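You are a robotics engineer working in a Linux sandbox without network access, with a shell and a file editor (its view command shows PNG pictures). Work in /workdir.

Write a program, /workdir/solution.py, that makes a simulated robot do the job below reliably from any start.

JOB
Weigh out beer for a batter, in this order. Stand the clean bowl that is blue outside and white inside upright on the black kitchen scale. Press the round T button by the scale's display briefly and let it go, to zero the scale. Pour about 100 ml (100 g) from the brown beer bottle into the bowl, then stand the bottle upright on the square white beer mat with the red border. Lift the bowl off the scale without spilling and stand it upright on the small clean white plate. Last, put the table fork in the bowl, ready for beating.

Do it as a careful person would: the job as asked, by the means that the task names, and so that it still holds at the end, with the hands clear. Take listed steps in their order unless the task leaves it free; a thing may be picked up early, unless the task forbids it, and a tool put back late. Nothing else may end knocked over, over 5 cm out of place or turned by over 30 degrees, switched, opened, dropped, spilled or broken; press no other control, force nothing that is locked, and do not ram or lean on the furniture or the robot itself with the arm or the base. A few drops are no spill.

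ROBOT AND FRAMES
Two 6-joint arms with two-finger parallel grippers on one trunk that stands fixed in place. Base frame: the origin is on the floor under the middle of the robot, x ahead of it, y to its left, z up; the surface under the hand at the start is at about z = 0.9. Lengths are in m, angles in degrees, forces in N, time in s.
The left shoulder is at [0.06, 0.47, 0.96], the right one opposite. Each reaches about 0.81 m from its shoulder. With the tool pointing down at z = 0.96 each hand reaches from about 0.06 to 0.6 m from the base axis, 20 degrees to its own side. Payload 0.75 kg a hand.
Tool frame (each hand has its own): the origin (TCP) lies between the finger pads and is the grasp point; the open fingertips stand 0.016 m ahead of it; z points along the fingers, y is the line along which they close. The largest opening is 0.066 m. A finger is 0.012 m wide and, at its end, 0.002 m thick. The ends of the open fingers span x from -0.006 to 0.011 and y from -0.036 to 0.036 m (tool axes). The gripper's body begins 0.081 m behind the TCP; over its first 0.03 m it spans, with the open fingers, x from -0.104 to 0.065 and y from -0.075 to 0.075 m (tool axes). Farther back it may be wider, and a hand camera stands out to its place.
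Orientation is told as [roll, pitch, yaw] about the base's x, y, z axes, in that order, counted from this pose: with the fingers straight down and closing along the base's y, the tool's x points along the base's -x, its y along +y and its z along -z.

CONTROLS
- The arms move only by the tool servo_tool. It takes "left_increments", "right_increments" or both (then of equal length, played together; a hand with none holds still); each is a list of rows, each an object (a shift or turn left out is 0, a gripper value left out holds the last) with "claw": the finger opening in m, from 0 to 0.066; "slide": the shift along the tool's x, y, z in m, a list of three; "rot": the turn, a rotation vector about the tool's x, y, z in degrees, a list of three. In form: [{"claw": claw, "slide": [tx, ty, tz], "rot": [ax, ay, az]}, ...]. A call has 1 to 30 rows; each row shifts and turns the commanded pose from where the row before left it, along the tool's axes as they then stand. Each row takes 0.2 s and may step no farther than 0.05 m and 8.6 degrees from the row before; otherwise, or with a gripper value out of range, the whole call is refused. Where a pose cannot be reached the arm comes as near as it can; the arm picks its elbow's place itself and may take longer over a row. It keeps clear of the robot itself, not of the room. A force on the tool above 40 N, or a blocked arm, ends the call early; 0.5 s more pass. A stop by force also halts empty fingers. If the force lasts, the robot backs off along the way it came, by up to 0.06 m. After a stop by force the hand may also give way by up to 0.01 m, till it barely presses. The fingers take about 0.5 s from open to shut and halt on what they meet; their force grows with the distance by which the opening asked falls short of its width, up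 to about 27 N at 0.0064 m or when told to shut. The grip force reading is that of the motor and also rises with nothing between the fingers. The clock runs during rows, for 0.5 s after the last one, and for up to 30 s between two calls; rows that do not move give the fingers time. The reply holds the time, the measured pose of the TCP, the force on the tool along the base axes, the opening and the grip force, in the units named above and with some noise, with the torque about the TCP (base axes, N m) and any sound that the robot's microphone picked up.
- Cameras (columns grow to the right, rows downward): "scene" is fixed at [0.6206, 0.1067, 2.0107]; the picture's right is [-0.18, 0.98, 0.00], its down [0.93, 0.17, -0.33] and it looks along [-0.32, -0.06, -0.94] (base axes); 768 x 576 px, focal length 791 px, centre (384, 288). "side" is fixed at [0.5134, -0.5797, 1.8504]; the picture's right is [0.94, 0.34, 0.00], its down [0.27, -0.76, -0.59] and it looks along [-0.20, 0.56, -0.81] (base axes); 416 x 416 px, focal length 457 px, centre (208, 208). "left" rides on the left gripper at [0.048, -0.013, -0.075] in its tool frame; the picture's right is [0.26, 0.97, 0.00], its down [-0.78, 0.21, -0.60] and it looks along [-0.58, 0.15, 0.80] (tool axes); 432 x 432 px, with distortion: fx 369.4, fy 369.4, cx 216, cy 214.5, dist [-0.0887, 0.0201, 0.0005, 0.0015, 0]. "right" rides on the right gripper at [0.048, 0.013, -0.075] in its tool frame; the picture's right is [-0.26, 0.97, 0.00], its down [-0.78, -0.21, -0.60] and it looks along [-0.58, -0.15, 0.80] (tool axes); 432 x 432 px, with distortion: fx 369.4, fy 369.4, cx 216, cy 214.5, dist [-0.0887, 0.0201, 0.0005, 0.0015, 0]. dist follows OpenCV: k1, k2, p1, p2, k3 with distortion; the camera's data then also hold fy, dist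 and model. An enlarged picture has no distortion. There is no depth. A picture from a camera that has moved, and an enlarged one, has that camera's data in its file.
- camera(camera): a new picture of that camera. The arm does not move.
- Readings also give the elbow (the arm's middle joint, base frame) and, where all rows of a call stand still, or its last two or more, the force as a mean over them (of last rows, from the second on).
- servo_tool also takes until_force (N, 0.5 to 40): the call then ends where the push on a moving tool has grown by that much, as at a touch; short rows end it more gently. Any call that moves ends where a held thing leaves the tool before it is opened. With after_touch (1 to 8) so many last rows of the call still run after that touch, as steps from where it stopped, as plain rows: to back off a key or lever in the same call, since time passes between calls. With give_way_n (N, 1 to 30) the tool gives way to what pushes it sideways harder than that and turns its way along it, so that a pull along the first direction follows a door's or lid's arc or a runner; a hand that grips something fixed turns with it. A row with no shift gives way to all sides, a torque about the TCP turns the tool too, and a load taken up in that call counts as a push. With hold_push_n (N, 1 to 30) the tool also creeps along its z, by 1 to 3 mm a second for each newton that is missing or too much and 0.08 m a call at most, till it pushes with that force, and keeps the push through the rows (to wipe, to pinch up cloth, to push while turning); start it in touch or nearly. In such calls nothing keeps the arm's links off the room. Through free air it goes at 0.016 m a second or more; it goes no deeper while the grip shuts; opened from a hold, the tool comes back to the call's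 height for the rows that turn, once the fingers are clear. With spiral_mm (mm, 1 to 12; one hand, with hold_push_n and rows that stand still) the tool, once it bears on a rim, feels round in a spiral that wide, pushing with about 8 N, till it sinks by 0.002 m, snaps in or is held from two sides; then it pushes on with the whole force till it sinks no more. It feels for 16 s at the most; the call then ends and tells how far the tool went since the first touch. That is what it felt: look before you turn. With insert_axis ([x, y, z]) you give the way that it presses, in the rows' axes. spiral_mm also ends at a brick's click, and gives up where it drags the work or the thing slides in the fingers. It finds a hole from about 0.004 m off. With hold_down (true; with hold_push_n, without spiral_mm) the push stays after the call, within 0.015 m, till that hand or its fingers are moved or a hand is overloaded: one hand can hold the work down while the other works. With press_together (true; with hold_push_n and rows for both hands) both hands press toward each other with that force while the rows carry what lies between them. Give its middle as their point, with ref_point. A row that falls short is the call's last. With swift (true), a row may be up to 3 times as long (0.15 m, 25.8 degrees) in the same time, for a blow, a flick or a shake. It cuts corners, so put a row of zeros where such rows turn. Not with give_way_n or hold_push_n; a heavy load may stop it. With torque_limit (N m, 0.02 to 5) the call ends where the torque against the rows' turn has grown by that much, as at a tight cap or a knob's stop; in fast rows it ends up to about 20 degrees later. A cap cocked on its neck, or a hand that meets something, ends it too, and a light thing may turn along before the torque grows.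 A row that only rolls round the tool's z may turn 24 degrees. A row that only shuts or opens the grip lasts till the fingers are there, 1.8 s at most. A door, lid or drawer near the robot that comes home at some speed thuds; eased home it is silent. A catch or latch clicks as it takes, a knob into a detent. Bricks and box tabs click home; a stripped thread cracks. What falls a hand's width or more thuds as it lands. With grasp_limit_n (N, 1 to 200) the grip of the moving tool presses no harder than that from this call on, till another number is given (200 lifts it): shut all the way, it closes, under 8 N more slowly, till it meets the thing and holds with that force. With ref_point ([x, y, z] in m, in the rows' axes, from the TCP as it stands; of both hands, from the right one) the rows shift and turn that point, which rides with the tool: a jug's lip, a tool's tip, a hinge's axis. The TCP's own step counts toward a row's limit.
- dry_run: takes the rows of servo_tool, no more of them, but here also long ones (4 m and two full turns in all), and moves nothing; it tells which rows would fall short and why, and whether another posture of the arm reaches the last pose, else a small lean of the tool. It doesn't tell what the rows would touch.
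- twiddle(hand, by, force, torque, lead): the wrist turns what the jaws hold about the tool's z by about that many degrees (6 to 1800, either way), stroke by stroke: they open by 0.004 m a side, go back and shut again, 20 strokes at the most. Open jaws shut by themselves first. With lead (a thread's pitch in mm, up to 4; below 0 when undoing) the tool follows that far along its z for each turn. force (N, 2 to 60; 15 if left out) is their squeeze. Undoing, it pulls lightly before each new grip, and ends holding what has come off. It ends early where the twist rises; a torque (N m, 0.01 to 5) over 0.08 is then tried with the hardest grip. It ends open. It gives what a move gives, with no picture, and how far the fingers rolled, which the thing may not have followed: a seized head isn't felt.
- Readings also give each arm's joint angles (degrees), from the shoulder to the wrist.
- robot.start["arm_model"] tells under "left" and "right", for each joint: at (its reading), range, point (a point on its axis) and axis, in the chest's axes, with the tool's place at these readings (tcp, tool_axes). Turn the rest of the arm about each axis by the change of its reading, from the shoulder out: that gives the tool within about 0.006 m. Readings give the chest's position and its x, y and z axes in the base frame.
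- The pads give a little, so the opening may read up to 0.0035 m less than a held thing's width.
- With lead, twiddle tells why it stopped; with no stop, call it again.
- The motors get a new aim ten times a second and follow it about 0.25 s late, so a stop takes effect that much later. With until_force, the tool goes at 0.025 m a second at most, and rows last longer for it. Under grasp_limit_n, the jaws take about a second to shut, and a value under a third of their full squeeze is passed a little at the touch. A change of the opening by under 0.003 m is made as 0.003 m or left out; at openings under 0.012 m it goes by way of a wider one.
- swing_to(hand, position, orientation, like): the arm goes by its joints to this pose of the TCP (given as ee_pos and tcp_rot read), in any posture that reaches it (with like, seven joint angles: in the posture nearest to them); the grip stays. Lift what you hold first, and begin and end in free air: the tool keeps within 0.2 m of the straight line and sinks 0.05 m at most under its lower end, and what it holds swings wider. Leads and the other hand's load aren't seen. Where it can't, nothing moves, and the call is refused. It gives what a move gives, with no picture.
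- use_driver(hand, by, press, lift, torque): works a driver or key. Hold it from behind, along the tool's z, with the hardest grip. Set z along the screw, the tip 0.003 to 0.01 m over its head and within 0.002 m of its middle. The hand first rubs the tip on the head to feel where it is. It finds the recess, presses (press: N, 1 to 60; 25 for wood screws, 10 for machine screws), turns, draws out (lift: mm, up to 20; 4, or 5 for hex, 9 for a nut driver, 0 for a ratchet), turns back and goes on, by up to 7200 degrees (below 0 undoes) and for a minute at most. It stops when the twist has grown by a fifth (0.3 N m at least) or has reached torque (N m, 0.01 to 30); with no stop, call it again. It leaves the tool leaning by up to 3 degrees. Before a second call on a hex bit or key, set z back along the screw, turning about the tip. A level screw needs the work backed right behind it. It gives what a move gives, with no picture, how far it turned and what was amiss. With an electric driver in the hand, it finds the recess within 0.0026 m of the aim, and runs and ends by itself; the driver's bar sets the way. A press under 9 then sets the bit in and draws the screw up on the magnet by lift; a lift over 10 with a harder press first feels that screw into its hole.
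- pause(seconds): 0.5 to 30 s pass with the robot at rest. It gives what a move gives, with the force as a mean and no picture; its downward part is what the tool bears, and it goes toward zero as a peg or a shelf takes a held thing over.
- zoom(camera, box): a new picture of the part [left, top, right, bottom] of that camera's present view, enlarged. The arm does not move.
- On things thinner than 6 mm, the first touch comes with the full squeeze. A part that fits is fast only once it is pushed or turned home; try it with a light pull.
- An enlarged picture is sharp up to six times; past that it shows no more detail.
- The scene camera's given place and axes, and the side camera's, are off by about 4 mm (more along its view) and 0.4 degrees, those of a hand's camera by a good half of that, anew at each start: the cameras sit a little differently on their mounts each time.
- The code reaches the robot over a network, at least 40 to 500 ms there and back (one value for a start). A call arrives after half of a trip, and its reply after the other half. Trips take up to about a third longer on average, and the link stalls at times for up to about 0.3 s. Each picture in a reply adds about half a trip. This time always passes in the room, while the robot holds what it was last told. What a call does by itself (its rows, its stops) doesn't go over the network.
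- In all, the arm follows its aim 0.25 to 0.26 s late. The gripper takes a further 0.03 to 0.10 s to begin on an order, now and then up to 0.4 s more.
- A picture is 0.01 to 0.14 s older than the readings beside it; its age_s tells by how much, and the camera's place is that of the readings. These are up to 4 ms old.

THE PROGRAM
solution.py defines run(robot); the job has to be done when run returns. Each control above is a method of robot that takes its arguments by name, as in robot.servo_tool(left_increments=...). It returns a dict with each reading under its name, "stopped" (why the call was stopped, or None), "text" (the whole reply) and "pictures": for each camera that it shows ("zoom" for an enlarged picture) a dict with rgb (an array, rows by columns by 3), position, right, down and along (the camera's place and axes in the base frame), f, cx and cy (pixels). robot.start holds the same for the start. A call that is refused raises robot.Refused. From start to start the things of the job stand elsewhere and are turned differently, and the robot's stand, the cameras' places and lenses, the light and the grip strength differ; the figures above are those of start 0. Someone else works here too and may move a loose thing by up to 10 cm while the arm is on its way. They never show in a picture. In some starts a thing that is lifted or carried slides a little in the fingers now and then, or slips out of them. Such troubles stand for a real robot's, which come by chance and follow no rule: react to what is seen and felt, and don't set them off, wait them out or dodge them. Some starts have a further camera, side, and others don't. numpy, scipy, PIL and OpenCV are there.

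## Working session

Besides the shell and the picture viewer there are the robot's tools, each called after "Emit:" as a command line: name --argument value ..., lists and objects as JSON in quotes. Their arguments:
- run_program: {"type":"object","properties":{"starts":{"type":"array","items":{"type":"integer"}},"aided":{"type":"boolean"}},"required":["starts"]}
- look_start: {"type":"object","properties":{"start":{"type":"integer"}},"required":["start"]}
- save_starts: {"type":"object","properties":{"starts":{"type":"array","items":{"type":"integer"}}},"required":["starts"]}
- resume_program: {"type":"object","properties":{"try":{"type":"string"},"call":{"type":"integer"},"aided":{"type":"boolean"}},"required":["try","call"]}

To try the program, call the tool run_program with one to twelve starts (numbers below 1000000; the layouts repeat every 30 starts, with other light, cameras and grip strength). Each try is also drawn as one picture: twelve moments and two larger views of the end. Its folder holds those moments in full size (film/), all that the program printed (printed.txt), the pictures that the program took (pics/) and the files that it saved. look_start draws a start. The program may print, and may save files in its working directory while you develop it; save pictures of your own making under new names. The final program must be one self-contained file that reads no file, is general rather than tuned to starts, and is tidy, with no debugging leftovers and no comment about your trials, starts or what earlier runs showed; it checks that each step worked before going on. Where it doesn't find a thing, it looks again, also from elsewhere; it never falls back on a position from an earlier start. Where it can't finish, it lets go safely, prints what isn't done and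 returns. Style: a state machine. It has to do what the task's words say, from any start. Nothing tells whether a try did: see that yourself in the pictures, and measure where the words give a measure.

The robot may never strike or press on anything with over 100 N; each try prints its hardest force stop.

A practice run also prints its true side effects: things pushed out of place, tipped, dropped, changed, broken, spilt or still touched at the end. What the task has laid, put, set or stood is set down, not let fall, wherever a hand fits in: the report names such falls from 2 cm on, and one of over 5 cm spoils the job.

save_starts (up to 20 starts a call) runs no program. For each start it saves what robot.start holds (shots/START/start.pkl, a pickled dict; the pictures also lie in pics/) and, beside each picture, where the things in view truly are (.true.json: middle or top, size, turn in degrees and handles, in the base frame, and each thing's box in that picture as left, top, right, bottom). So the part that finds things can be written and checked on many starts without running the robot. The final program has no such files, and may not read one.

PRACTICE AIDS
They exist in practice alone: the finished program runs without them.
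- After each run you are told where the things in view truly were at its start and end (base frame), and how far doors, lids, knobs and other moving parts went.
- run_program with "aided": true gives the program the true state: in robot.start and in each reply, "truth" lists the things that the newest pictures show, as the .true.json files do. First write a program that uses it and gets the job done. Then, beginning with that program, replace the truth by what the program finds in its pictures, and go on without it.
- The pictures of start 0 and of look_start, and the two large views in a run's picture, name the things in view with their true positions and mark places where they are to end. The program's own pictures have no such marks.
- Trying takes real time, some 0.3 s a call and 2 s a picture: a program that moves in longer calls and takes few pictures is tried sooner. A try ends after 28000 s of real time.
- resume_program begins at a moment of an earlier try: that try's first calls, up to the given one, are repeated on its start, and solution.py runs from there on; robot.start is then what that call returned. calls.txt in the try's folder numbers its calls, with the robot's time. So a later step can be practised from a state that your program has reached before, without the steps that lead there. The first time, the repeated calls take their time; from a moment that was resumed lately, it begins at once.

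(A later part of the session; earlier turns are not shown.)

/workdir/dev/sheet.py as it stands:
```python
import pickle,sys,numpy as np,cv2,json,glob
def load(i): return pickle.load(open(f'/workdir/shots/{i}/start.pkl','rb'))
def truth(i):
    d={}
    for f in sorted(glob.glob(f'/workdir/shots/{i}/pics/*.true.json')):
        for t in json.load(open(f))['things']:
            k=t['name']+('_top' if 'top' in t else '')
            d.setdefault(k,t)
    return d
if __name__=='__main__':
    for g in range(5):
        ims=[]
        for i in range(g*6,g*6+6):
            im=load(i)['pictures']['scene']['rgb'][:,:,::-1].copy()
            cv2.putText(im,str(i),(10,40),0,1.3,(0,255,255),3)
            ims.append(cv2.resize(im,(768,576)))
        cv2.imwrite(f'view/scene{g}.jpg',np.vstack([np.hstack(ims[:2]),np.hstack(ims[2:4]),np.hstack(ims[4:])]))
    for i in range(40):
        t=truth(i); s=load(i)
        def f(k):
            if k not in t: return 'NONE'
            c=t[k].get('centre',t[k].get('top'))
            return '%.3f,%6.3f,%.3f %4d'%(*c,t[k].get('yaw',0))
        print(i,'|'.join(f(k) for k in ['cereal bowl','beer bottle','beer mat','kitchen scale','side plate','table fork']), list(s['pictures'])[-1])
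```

View /workdir/view/scene0.jpg

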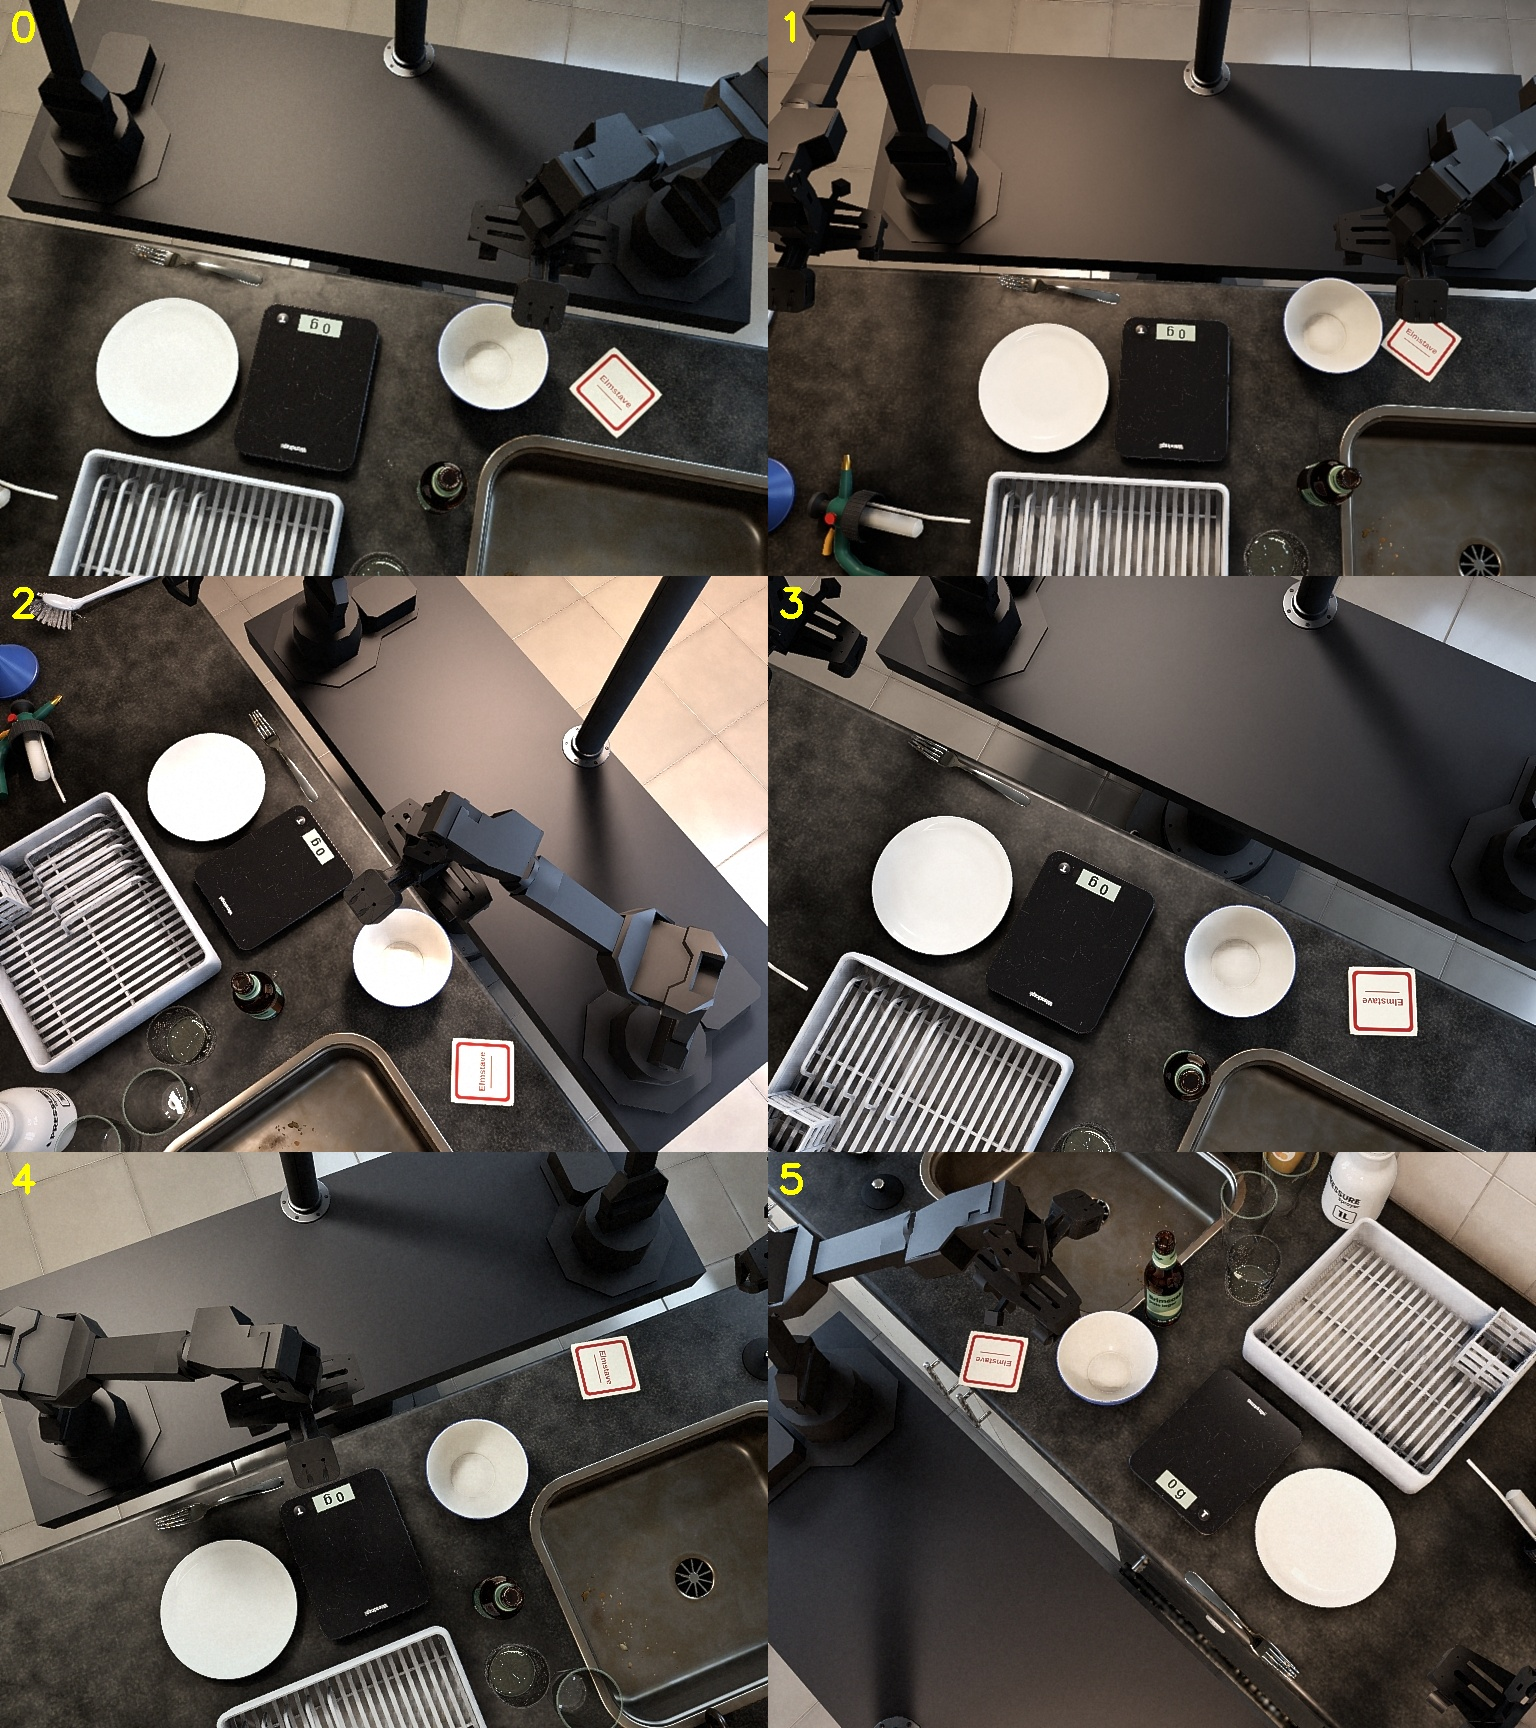

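View /workdir/view/scene1.jpg

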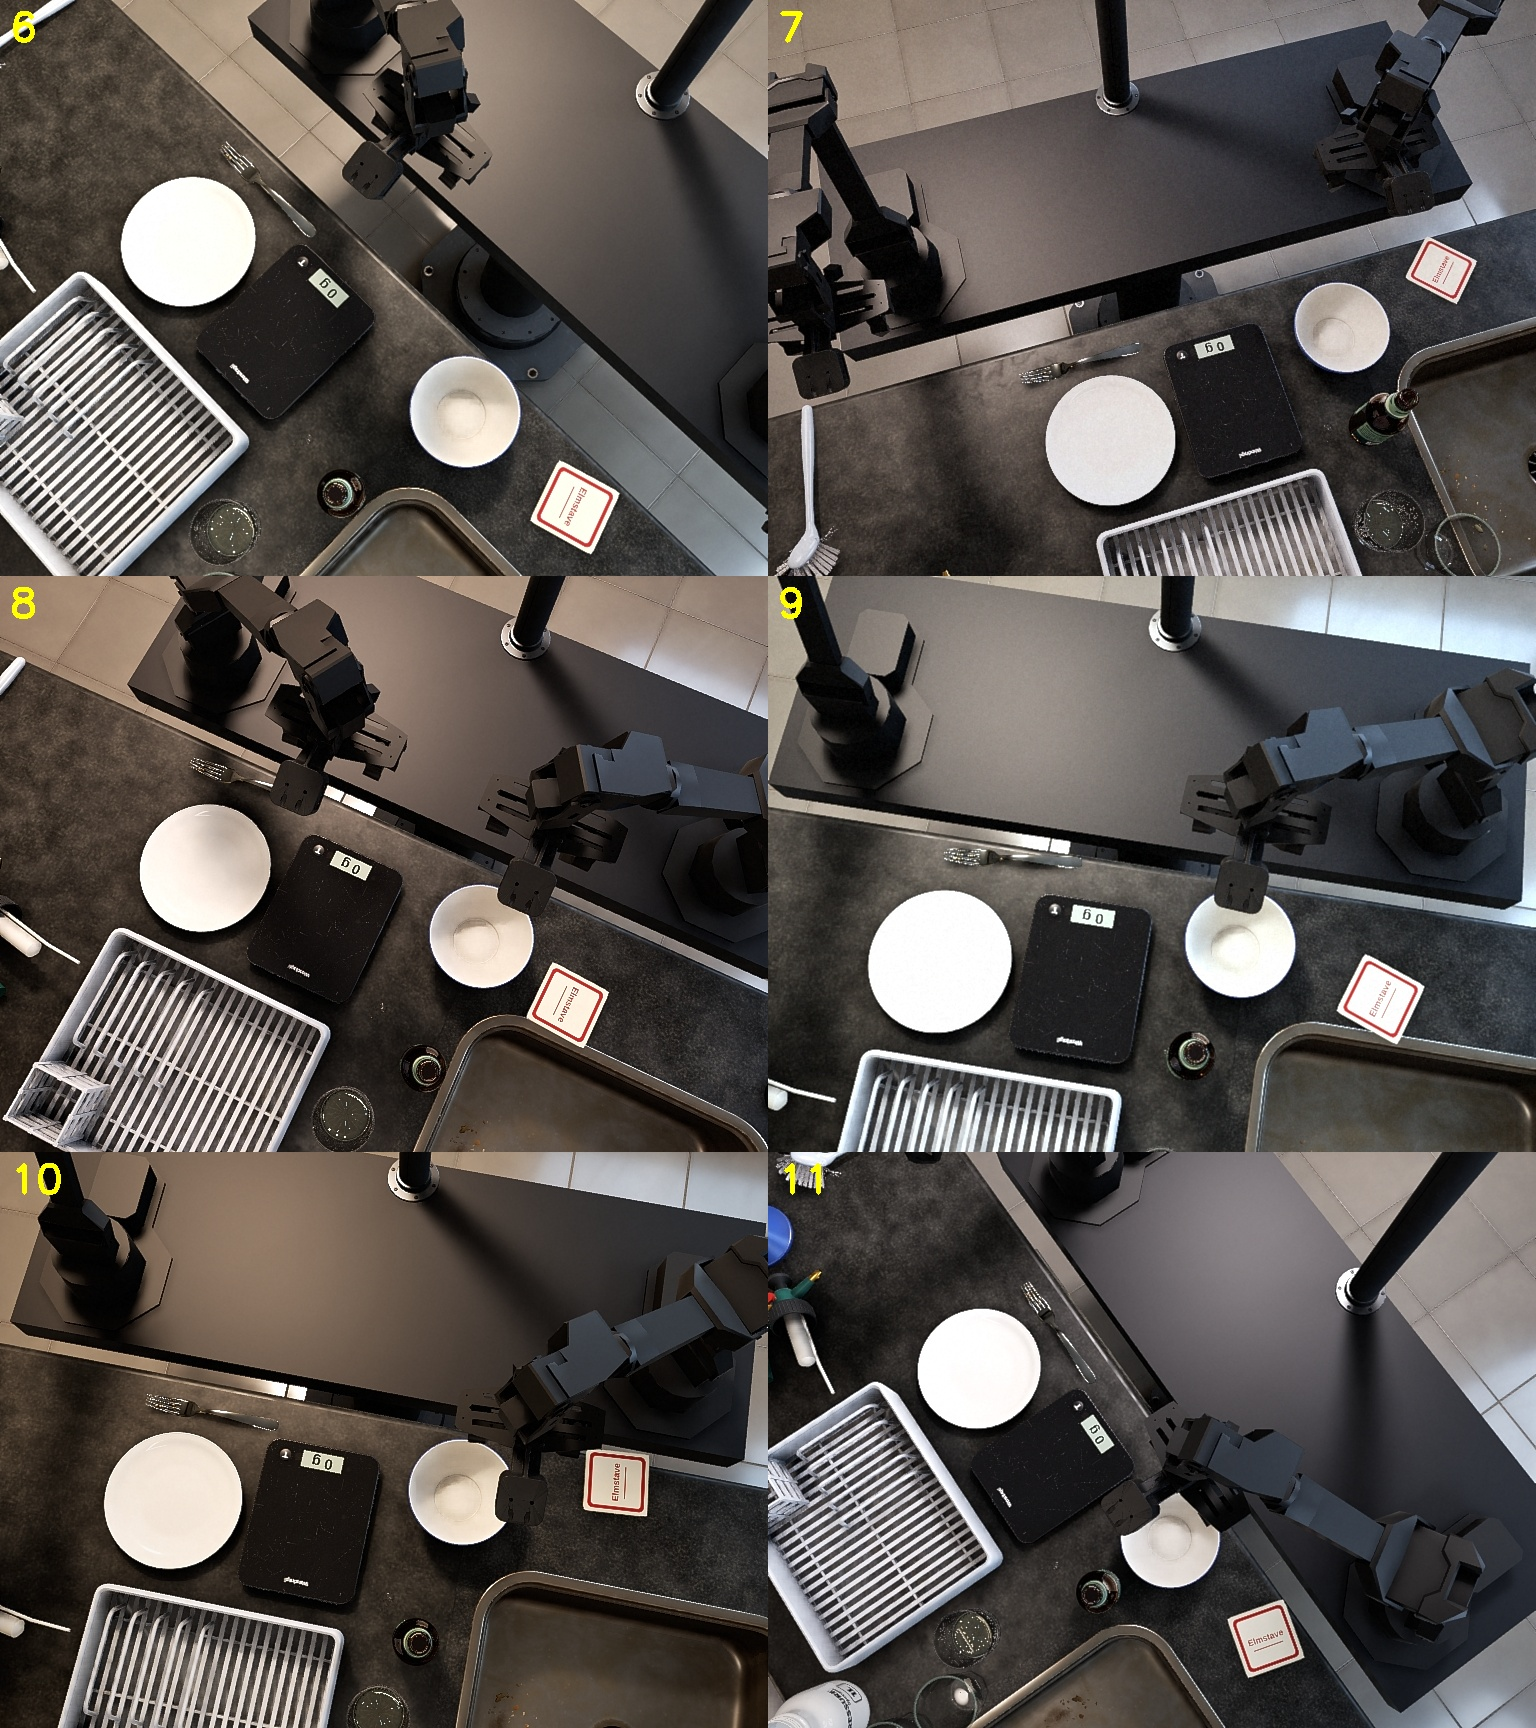

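View /workdir/view/scene2.jpg

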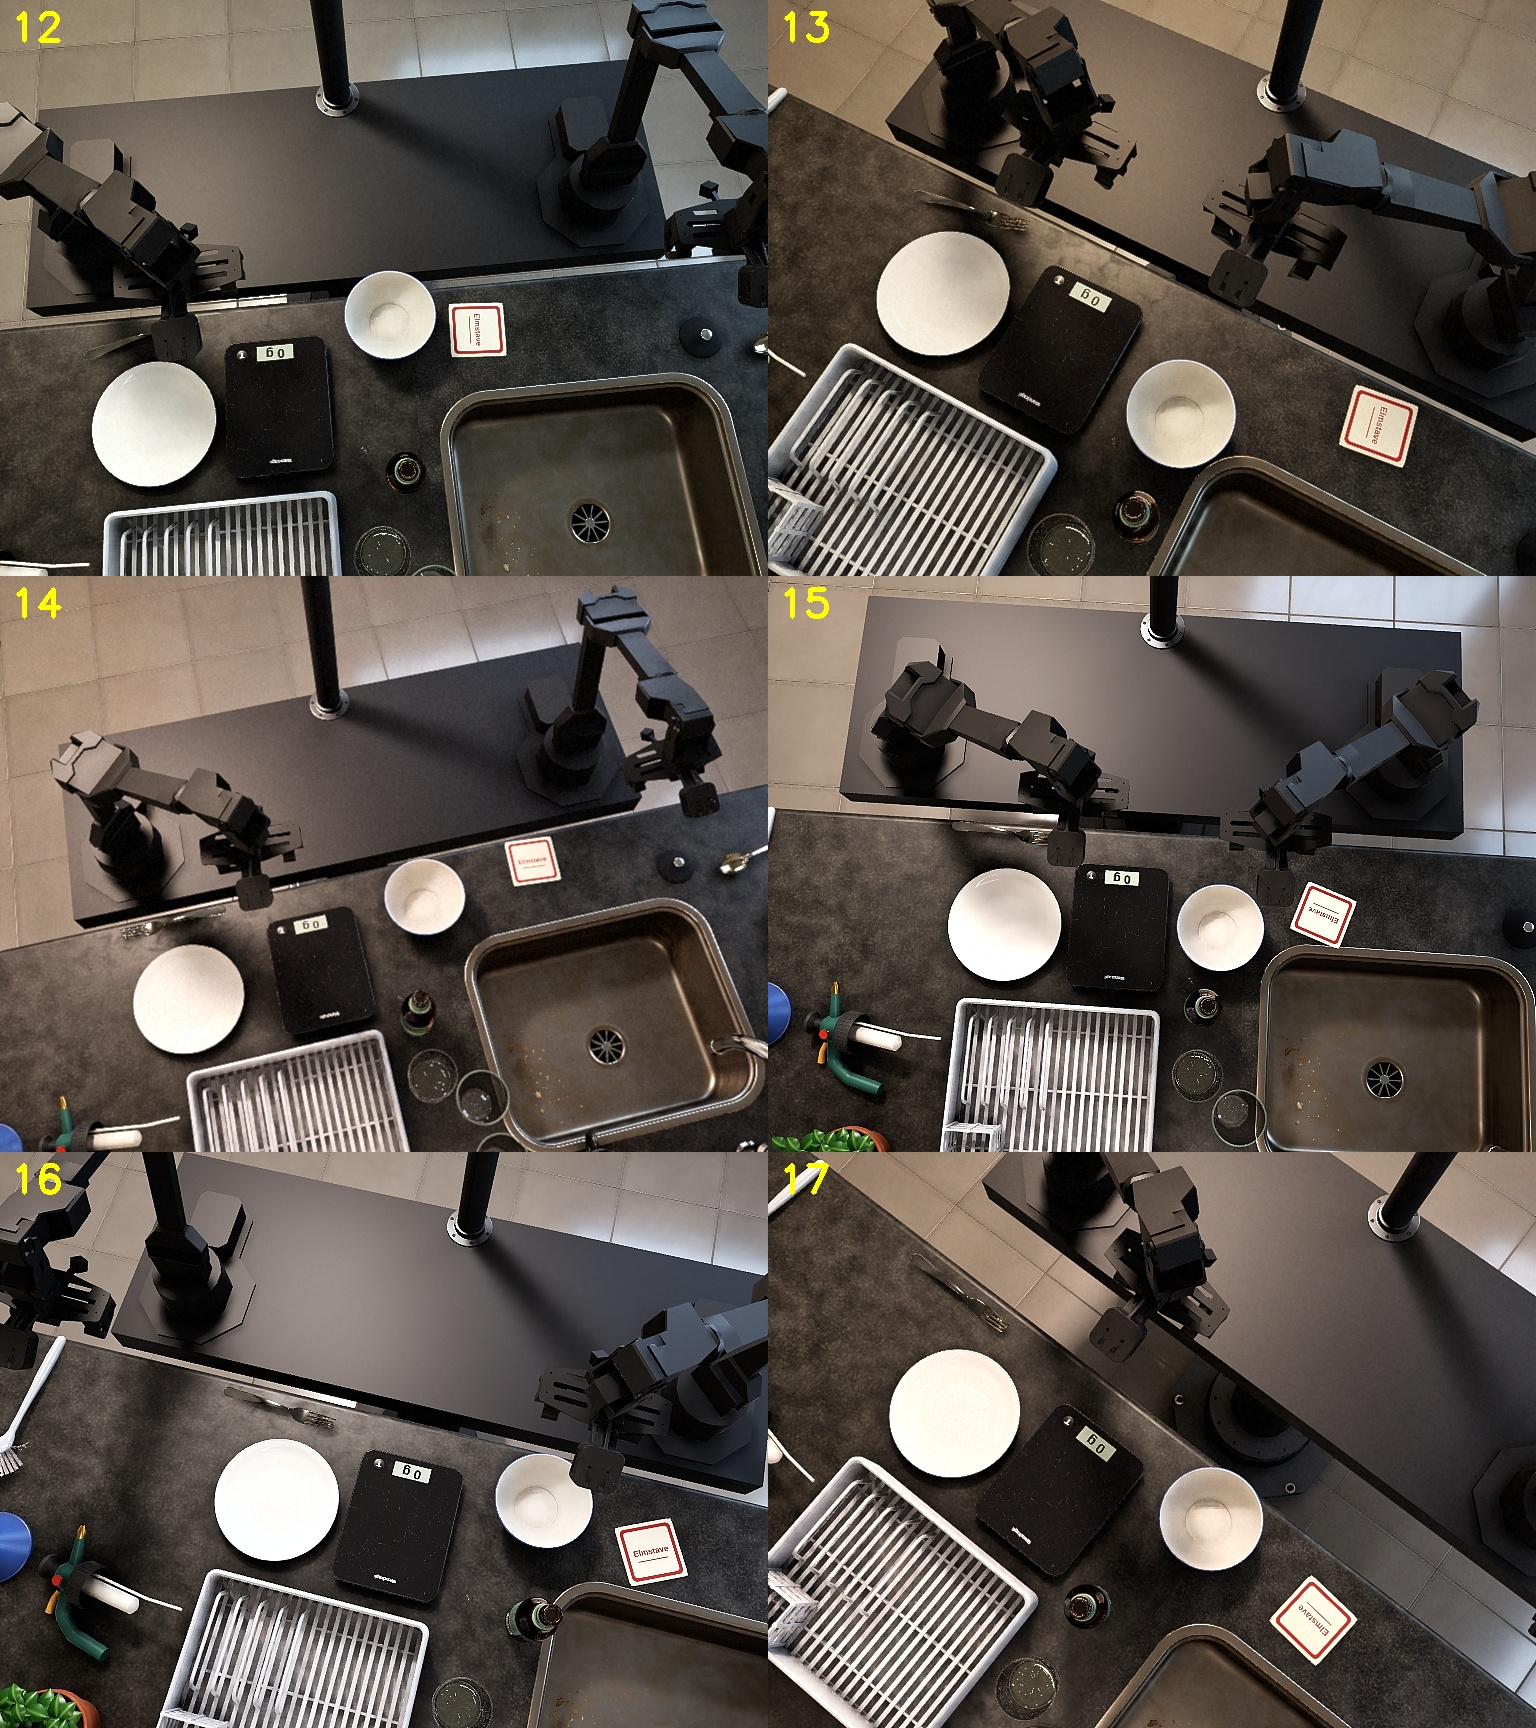

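```bash
cd /workdir; cat > dev/t1.py <<'E'
from sheet import *
for i in range(40):
    s=load(i); p=s['pictures']
    print(i,'scene',np.round(p['scene']['position'],2),p['scene']['f'],p['scene']['rgb'].shape[:2],'side',np.round(p['side']['position'],2) if 'side' in p else None,p['side']['f'],'L',np.round(s['left_ee_pos'],2),'R',np.round(s['right_ee_pos'],2),s['chest position'][2], p['left']['f'])
names={}
for i in range(40):
    t=truth(i)
    sc=t.get('kitchen scale',{'centre':[.46,-.09,0]})['centre']
    for k,v in t.items():
        c=v.get('centre',v.get('top'))
        names.setdefault(k,[]).append([c[0]-sc[0]+.41,c[1]-sc[1]-.04,c[2]]+list(v.get('size',[0,0,0])+[0])[:3])
for k,v in names.items():
    v=np.array(v); print(k,len(v),v.min(0).round(3),v[:,:3].max(0).round(3))
E
python3 dev/t1.py
```

```text
0 scene [0.62 0.11 2.01] 791.3 (576, 768) side [ 0.51 -0.58  1.85] 457.0 L [0.28 0.21 1.17] R [ 0.3  -0.47  1.16] 0.9599 369.4
1 scene [ 0.61 -0.06  2.01] 714.6 (576, 768) side [0.69 0.72 1.56] 553.8 L [0.29 0.21 1.17] R [ 0.3  -0.47  1.16] 0.96 369.4
2 scene [0.46 0.29 1.99] 685.9 (576, 768) side [0.83 1.31 2.  ] 571.5 L [0.26 0.12 1.17] R [ 0.3  -0.47  1.16] 0.9601 369.4
3 scene [0.52 0.07 2.03] 791.3 (576, 768) side [-0.03  0.57  1.75] 493.9 L [0.3  0.47 1.16] R [ 0.3  -0.47  1.16] 0.96 369.4
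4 scene [ 0.5  -0.12  2.03] 739.7 (576, 768) side [ 0.62 -1.41  1.97] 571.5 L [0.3  0.47 1.17] R [ 0.26 -0.14  1.17] 0.9601 369.4
5 scene [ 0.09 -0.22  2.  ] 773.3 (576, 768) side [0.54 1.33 2.05] 571.5 L [0.3  0.18 1.17] R [ 0.3  -0.47  1.16] 0.9599 369.4
6 scene [0.56 0.12 2.04] 791.3 (576, 768) side [0.77 0.93 1.96] 571.5 L [0.3  0.47 1.17] R [ 0.27 -0.12  1.17] 0.96 369.4
7 scene [ 0.68 -0.18  2.02] 707.9 (576, 768) side [ 0.49 -0.91  2.06] 571.5 L [0.27 0.23 1.18] R [ 0.3  -0.47  1.16] 0.9601 369.4
8 scene [0.54 0.06 1.95] 697.1 (576, 768) side [0.76 1.14 2.15] 571.5 L [0.26 0.13 1.18] R [ 0.26 -0.12  1.17] 0.9598 369.4
9 scene [0.54 0.08 2.02] 791.3 (576, 768) side [0.62 0.7  1.66] 477.2 L [0.26 0.14 1.17] R [ 0.3  -0.47  1.16] 0.9601 369.4
10 scene [0.54 0.09 2.05] 787.5 (576, 768) side [ 0.12 -0.61  1.84] 553.6 L [0.29 0.2  1.18] R [ 0.3  -0.47  1.16] 0.96 369.4
11 scene [0.36 0.17 2.04] 705.7 (576, 768) side [ 0.37 -0.65  1.82] 476.0 L [0.26 0.12 1.17] R [ 0.3  -0.47  1.16] 0.9602 369.4
12 scene [0.57 0.02 2.03] 675.6 (576, 768) side [0.81 1.   1.78] 571.5 L [0.3  0.47 1.17] R [ 0.29 -0.2   1.18] 0.9602 369.4
13 scene [0.64 0.18 1.98] 748.4 (576, 768) side [0.33 1.09 1.78] 571.5 L [0.26 0.13 1.17] R [ 0.27 -0.12  1.17] 0.9602 369.4
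14 scene [ 0.81 -0.11  2.34] 791.3 (576, 768) side [0.75 0.7  1.62] 468.4 L [0.3  0.47 1.17] R [ 0.3  -0.19  1.18] 0.96 369.4
15 scene [0.57 0.03 2.31] 791.3 (576, 768) side [0.82 0.95 1.73] 571.5 L [0.3  0.18 1.17] R [ 0.27 -0.1   1.17] 0.9602 369.4
16 scene [0.62 0.04 2.02] 700.0 (576, 768) side [ 0.51 -0.56  1.87] 474.7 L [0.28 0.21 1.18] R [ 0.3  -0.47  1.16] 0.9599 369.4
17 scene [0.55 0.06 2.1 ] 791.3 (576, 768) side [0.81 0.68 1.67] 429.0 L [0.3  0.47 1.17] R [ 0.26 -0.13  1.17] 0.9599 369.4
18 scene [0.58 0.18 1.95] 791.3 (576, 768) side [-0.13 -0.56  1.73] 523.7 L [0.25 0.14 1.18] R [ 0.3  -0.47  1.16] 0.9599 369.4
19 scene [0.5  0.2  1.99] 780.8 (576, 768) side [0.42 1.02 1.82] 571.5 L [0.26 0.13 1.18] R [ 0.3  -0.47  1.16] 0.96 369.4
20 scene [ 0.28 -0.02  2.07] 692.8 (576, 768) side [0.56 1.12 1.78] 571.5 L [0.26 0.14 1.18] R [ 0.3  -0.47  1.16] 0.96 369.4
21 scene [0.54 0.1  2.34] 791.3 (576, 768) side [ 0.38 -1.1   2.35] 571.5 L [0.25 0.14 1.17] R [ 0.27 -0.1   1.17] 0.96 369.4
22 scene [0.46 0.01 2.06] 791.3 (576, 768) side [0.68 1.05 1.81] 571.5 L [0.3  0.19 1.18] R [ 0.3  -0.47  1.16] 0.9601 369.4
23 scene [ 0.65 -0.04  1.94] 739.9 (576, 768) side [0.32 0.77 1.56] 442.8 L [0.26 0.12 1.18] R [ 0.26 -0.13  1.17] 0.9598 369.4
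24 scene [0.38 0.05 2.09] 791.3 (576, 768) side [0.52 0.8  2.17] 513.1 L [0.25 0.14 1.17] R [ 0.3  -0.47  1.16] 0.96 369.4
25 scene [ 0.4  -0.09  2.05] 689.7 (576, 768) side [-0.08 -0.49  1.84] 514.0 L [0.29 0.2  1.18] R [ 0.3  -0.47  1.16] 0.96 369.4
26 scene [ 0.59 -0.16  1.92] 665.3 (576, 768) side [0.46 1.25 2.1 ] 571.5 L [0.27 0.1  1.17] R [ 0.27 -0.1   1.17] 0.96 369.4
27 scene [0.31 0.48 2.35] 786.0 (576, 768) side [0.67 0.75 1.65] 488.7 L [0.3  0.19 1.18] R [ 0.3  -0.47  1.16] 0.9601 369.4
28 scene [0.52 0.19 2.04] 737.9 (576, 768) side [0.73 0.99 1.89] 571.5 L [0.3  0.19 1.18] R [ 0.3  -0.47  1.16] 0.9599 369.4
29 scene [ 0.48 -0.11  1.97] 652.8 (576, 768) side [ 0.44 -0.74  1.58] 413.6 L [0.26 0.13 1.17] R [ 0.27 -0.1   1.17] 0.9599 369.4
30 scene [ 0.67 -0.15  1.99] 703.4 (576, 768) side [ 0.34 -0.64  1.83] 466.8 L [0.26 0.14 1.17] R [ 0.3  -0.47  1.16] 0.9601 369.4
31 scene [0.44 0.25 2.01] 733.5 (576, 768) side [ 0.44 -0.58  1.87] 481.9 L [0.3  0.19 1.17] R [ 0.3  -0.47  1.16] 0.9599 369.4
32 scene [ 0.32 -0.14  2.04] 678.3 (576, 768) side [0.53 0.48 1.88] 482.4 L [0.27 0.1  1.17] R [ 0.3  -0.47  1.16] 0.9599 369.4
33 scene [ 0.63 -0.3   1.97] 649.2 (576, 768) side [ 0.68 -1.19  2.29] 571.5 L [0.26 0.12 1.17] R [ 0.3  -0.47  1.16] 0.9601 369.4
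34 scene [0.51 0.02 2.04] 791.3 (576, 768) side [ 0.35 -1.07  1.79] 571.5 L [0.3  0.47 1.17] R [ 0.25 -0.14  1.17] 0.9601 369.4
35 scene [0.49 0.1  1.96] 704.6 (576, 768) side [0.48 0.87 1.98] 571.5 L [0.26 0.14 1.17] R [ 0.27 -0.1   1.17] 0.96 369.4
36 scene [ 0.45 -0.3   1.97] 628.3 (576, 768) side [0.68 0.7  1.6 ] 496.4 L [0.27 0.1  1.17] R [ 0.26 -0.13  1.17] 0.9601 369.4
37 scene [0.63 0.25 2.03] 791.3 (576, 768) side [ 0.54 -0.72  1.75] 477.0 L [0.28 0.21 1.18] R [ 0.3  -0.47  1.16] 0.9599 369.4
38 scene [0.59 0.07 2.3 ] 791.3 (576, 768) side [ 0.42 -0.71  1.65] 406.4 L [0.27 0.1  1.17] R [ 0.27 -0.1   1.17] 0.96 369.4
39 scene [0.4  0.13 2.04] 727.7 (576, 768) side [0.38 0.81 1.58] 424.0 L [0.26 0.12 1.17] R [ 0.3  -0.47  1.16] 0.9599 369.4
cereal bowl 40 [0.29  0.136 0.934 0.15  0.148 0.068] [0.427 0.224 0.934]
kitchen scale pan_top 40 [ 0.428 -0.04   0.918  0.146  0.14   0.   ] [ 0.428 -0.04   0.918]
kitchen scale tare button 40 [ 0.324 -0.095  0.919  0.     0.     0.   ] [ 0.324 -0.095  0.919]
beer bottle 40 [0.455 0.098 1.004 0.059 0.059 0.207] [0.576 0.184 1.004]
beer mat 40 [0.267 0.288 0.901 0.094 0.094 0.002] [0.376 0.442 0.902]
side plate_top 40 [ 0.408 -0.283  0.906  0.117  0.117  0.   ] [ 0.42  -0.24   0.906]
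table fork 40 [ 0.246 -0.369  0.907  0.203  0.027  0.014] [ 0.286 -0.172  0.907]
dish brush 24 [ 0.371 -0.705  0.916  0.277  0.079  0.056] [ 0.371 -0.705  0.916]
side plate 40 [ 0.408 -0.283  0.91   0.2    0.197  0.02 ] [ 0.42 -0.24  0.91]
kitchen scale 39 [ 0.41  -0.04   0.909  0.17   0.22   0.018] [ 0.41  -0.04   0.909]
relief valve 24 [ 0.628 -0.513  0.96   0.     0.     0.   ] [ 0.628 -0.513  0.96 ]
sprayer plunger 24 [ 0.615 -0.529  0.928  0.     0.     0.   ] [ 0.615 -0.529  0.928]
sprayer pump head 20 [ 0.639 -0.422  0.945  0.181  0.07   0.216] [ 0.639 -0.422  0.945]
funnel 21 [ 0.605 -0.665  0.962  0.135  0.115  0.125] [ 0.605 -0.665  0.962]
thumb lever 16 [ 0.661 -0.53   0.912  0.     0.     0.   ] [ 0.661 -0.53   0.912]
sink plug 7 [0.365 0.68  0.913 0.072 0.072 0.027] [0.365 0.68  0.913]
spoon 7 [0.375 0.85  0.909 0.189 0.039 0.018] [0.375 0.85  0.909]
dishwasher program dial 4 [ 0.248 -0.208  0.777  0.     0.     0.   ] [ 0.248 -0.208  0.777]
patterned tumbler 8 [0.652 0.109 0.946 0.083 0.083 0.093] [0.652 0.109 0.946]
dishwasher power button 3 [ 0.257 -0.148  0.771  0.     0.     0.   ] [ 0.257 -0.148  0.771]
```

```bash
cd /workdir; cat > solution.py <<'E'
import numpy as np, pickle, time, os, inspect
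from scipy.spatial.transform import Rotation as Rot
def proj(p,X):
    d=np.asarray(X,float)-p['position']
    z=d@p['along']
    return np.array([p['cx']+p['f']*(d@p['right'])/z,p['cy']+p['f']*(d@p['down'])/z])
def run(robot):
    log=[]
    print(os.getcwd(), [a for a in dir(robot) if not a.startswith('_')])
    def show(tag,r,full=False):
        log.append((tag,r))
        print('==',tag,r.get('time_s'),'pics',list(r.get('pictures',{})),'stopped',r.get('stopped'))
        if full: print(list(r)); print(r['text'])
        elif 'left_ee_pos' in r: print(r['left_ee_pos'],r['left_tcp_rot'],r['left_contact_force'],r['right_ee_pos'],r['right_tcp_rot'],r['right_contact_force'])
    s=robot.start
    print(list(s))
    sc=s['pictures']['scene']
    for nm,X,h in [('disp',[.324,-.055,.919],40),('bottle',[.522,.165,1.0],64),('fork',[.261,-.242,.907],80),('bowl',[.336,.206,.95],75)]:
        u=proj(sc,X)
        r=robot.zoom(camera='scene',box=[int(u[0]-h),int(u[1]-h),int(u[0]+h),int(u[1]+h)])
        show(nm,r,nm=='disp')
        print({a:(b if a!='rgb' else b.shape) for a,b in r['pictures']['zoom'].items()})
    u=proj(s['pictures']['side'],[.522,.165,1.0])
    r=robot.zoom(camera='side',box=[int(u[0]-40),int(u[1]-40),int(u[0]+40),int(u[1]+40)]); show('sidebottle',r)
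    r=robot.camera(camera='left'); show('cam',r,True)
    r=robot.zoom(camera='left',box=[0,0,432,432]); show('zoomleft',r)
    print({a:(b if a!='rgb' else b.shape) for a,b in r['pictures']['zoom'].items()})
    r=robot.servo_tool(right_increments=[{'slide':[0,0.04,0]}]*5); show('move',r,True)
    r=robot.servo_tool(right_increments=[{}]*1); show('still',r)
    r=robot.servo_tool(right_increments=[{}]*3); show('still',r)
    r=robot.servo_tool(right_increments=[{'slide':[0,0,0.04]}]*3); show('down',r)
    r=robot.servo_tool(right_increments=[{'slide':[0,0,0.001]}]); show('down1',r)
    r=robot.servo_tool(right_increments=[{'slide':[0,0,0.001]}]); show('down1',r)
    r=robot.servo_tool(right_increments=[{'slide':[0,0,-0.002]}]); show('up2',r)
    r=robot.servo_tool(right_increments=[{'slide':[0,0,-0.004]}]); show('up4',r)
    r=robot.servo_tool(right_increments=[{'claw':0.0},{},{},{}]); show('shut',r,True)
    r=robot.pause(seconds=0.5); show('pause',r,True)
    r=robot.dry_run(right_increments=[{'slide':[-0.6,0,0]}]); show('dry',r,True)
    try:
        r=robot.swing_to(hand='right',position=[0.35,-0.25,1.1],orientation=[0,-30,20]); show('swing',r,True)
    except robot.Refused as e: print('refused',e)
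    r=robot.camera(camera='right'); show('cam',r)
    r=robot.camera(camera='side'); show('cam',r)
    pickle.dump(log,open('log.pkl','wb'))
E
```

```text
(no output)
```

Emit:
run_program --starts '[0]' --aided true

```text
start 0: the program ran to its end; ended at 13 s after 21 calls; force stops 0; side effects: none; picture: runs/003_start0/film.png
truly, at the start (base frame, m): cereal bowl middle [0.336, 0.206, 0.934], turned -51.0 degrees; kitchen scale pan top [0.428, -0.04, 0.918], turned -90.0 degrees; kitchen scale tare button middle [0.324, -0.095, 0.919], slid to -0.0 (shut 0.0, open 0.002); beer bottle middle [0.522, 0.165, 1.004], turned -103.0 degrees; beer mat middle [0.339, 0.39, 0.901], turned 51.0 degrees; side plate top [0.42, -0.24, 0.906], turned -90.0 degrees; table fork middle [0.261, -0.242, 0.907], turned -93.0 degrees; dish brush middle [0.371, -0.705, 0.916], turned 0.0 degrees; side plate middle [0.42, -0.24, 0.91], turned -90.0 degrees; kitchen scale middle [0.41, -0.04, 0.909], turned -90.0 degrees; relief valve middle [0.628, -0.513, 0.96], slid to -0.0 (shut 0.0, open 0.008); sprayer plunger middle [0.615, -0.529, 0.928], slid to 0.0 (shut 0.0, open 0.085); sprayer pump head middle [0.639, -0.422, 0.945], turned -5.0 degrees; funnel middle [0.605, -0.665, 0.962], turned -90.0 degrees; thumb lever middle [0.661, -0.53, 0.912], turned to -0.0 degrees (shut 0.0, open 14.0)
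truly, at the end (base frame, m): cereal bowl middle [0.336, 0.206, 0.934], turned -51.0 degrees; kitchen scale pan top [0.428, -0.04, 0.918], turned -90.0 degrees; kitchen scale tare button middle [0.324, -0.095, 0.919], slid to -0.0 (shut 0.0, open 0.002); beer bottle middle [0.522, 0.165, 1.004], turned -103.0 degrees; beer mat middle [0.339, 0.39, 0.901], turned 51.0 degrees; side plate top [0.42, -0.24, 0.906], turned -90.0 degrees; table fork middle [0.261, -0.242, 0.907], turned -93.0 degrees; side plate middle [0.42, -0.24, 0.91], turned -90.0 degrees; kitchen scale middle [0.41, -0.04, 0.909], turned -90.0 degrees; sprayer pump head middle [0.639, -0.422, 0.945], turned -5.0 degrees; dish drainer middle [0.698, -0.127, 0.95], turned -90.0 degrees
truly, parts that move: kitchen scale tare button slides from 0 (shut) to 2 (open) mm: -0 at the start, -0 to -0 on the way, -0 at the end; relief valve slides from 0 (shut) to 8 (open) mm: -0 at the start, -0 to -0 on the way, -0 at the end; sprayer plunger slides from 0 (shut) to 85 (open) mm: 0 at the start, 0 to 0 on the way, 0 at the end; thumb lever turns from 0 (shut) to 14 (open) degrees: -0 at the start, -0 to -0 on the way, -0 at the end
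, 'left_mean force', 'left_torque', 'left_width', 'left_gripper_force', 'left_joint angles', 'left_elbow', 'right_ee_pos', 'right_tcp_rot', 'right_contact_force', 'right_mean force', 'right_torque', 'right_width', 'right_gripper_force', 'right_joint angles', 'right_elbow', 'chest position', 'chest axes', 'truth', 'pictures']
time_s: 11.2
left_ee_pos: [0.2821, 0.2142, 1.1739]
left_tcp_rot: [0.5, 0.5, 0.0]
left_contact_force: [3.1, -2.4, 3.0]
left_mean force: [2.11, -2.7, 3.42]
left_torque: [0.16, 0.04, 0.05]
left_width: 0.066
left_gripper_force: 0.2
left_joint angles: [49.0, 0.9, 0.0, 66.7, 0.1, 113.2, 48.9]
left_elbow: [0.1019, 0.422, 1.2591]
right_ee_pos: [0.2992, -0.2692, 1.0339]
right_tcp_rot: [-1.2, 1.4, 0.0]
right_contact_force: [1.2, 0.7, -6.4]
right_mean force: [1.09, 1.38, -7.13]
right_torque: [0.23, -0.17, -0.01]
right_width: 0.0
right_gripper_force: 20.9
right_joint angles: [40.0, -7.4, 0.0, 103.4, 0.0, 85.8, 40.0]
right_elbow: [0.0762, -0.4568, 1.2649]
chest position: [0.0001, 0.0, 0.9599]
chest axes: [[1.0, 0.0, 0.0], [0.0, 1.0, 0.0], [0.0, 0.0, 1.0]]
== dry None pics [] stopped None
['stopped', 'text', 'right hand would fall short', 'truth', 'pictures']
right hand would fall short: row 1 (row 1: the arm is stretched; short by 0.344 m and 0.0 degrees; no clear posture reaches the last pose from here)
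== swing 12.5 pics [] stopped None
['stopped', 'text', 'time_s', 'left_ee_pos', 'left_tcp_rot', 'left_contact_force', 'left_torque', 'left_width', 'left_gripper_force', 'left_joint angles', 'left_elbow', 'right_ee_pos', 'right_tcp_rot', 'right_contact_force', 'right_torque', 'right_width', 'right_gripper_force', 'right_joint angles', 'right_elbow', 'chest position', 'chest axes', 'truth', 'pictures']
time_s: 12.5
left_ee_pos: [0.2821, 0.2142, 1.1738]
left_tcp_rot: [0.5, 0.5, 0.0]
left_contact_force: [2.2, -4.0, 2.6]
left_torque: [0.13, 0.05, 0.04]
left_width: 0.066
left_gripper_force: 0.1
left_joint angles: [49.0, 0.8, 0.0, 66.7, 0.1, 113.1, 48.9]
left_elbow: [0.1019, 0.422, 1.2591]
right_ee_pos: [0.3517, -0.2486, 1.0894]
right_tcp_rot: [-0.5, -28.0, 19.7]
right_contact_force: [10.7, 8.3, 6.4]
right_torque: [-0.16, 0.29, -0.11]
right_width: 0.0
right_gripper_force: 20.9
right_joint angles: [43.3, -15.2, 0.0, 105.1, -12.5, 64.9, 26.5]
right_elbow: [0.0451, -0.485, 1.265]
chest position: [0.0001, 0.0, 0.9599]
chest axes: [[1.0, 0.0, 0.0], [0.0, 1.0, 0.0], [0.0, 0.0, 1.0]]
== cam None pics ['right'] stopped None
== cam None pics ['side'] stopped None
```

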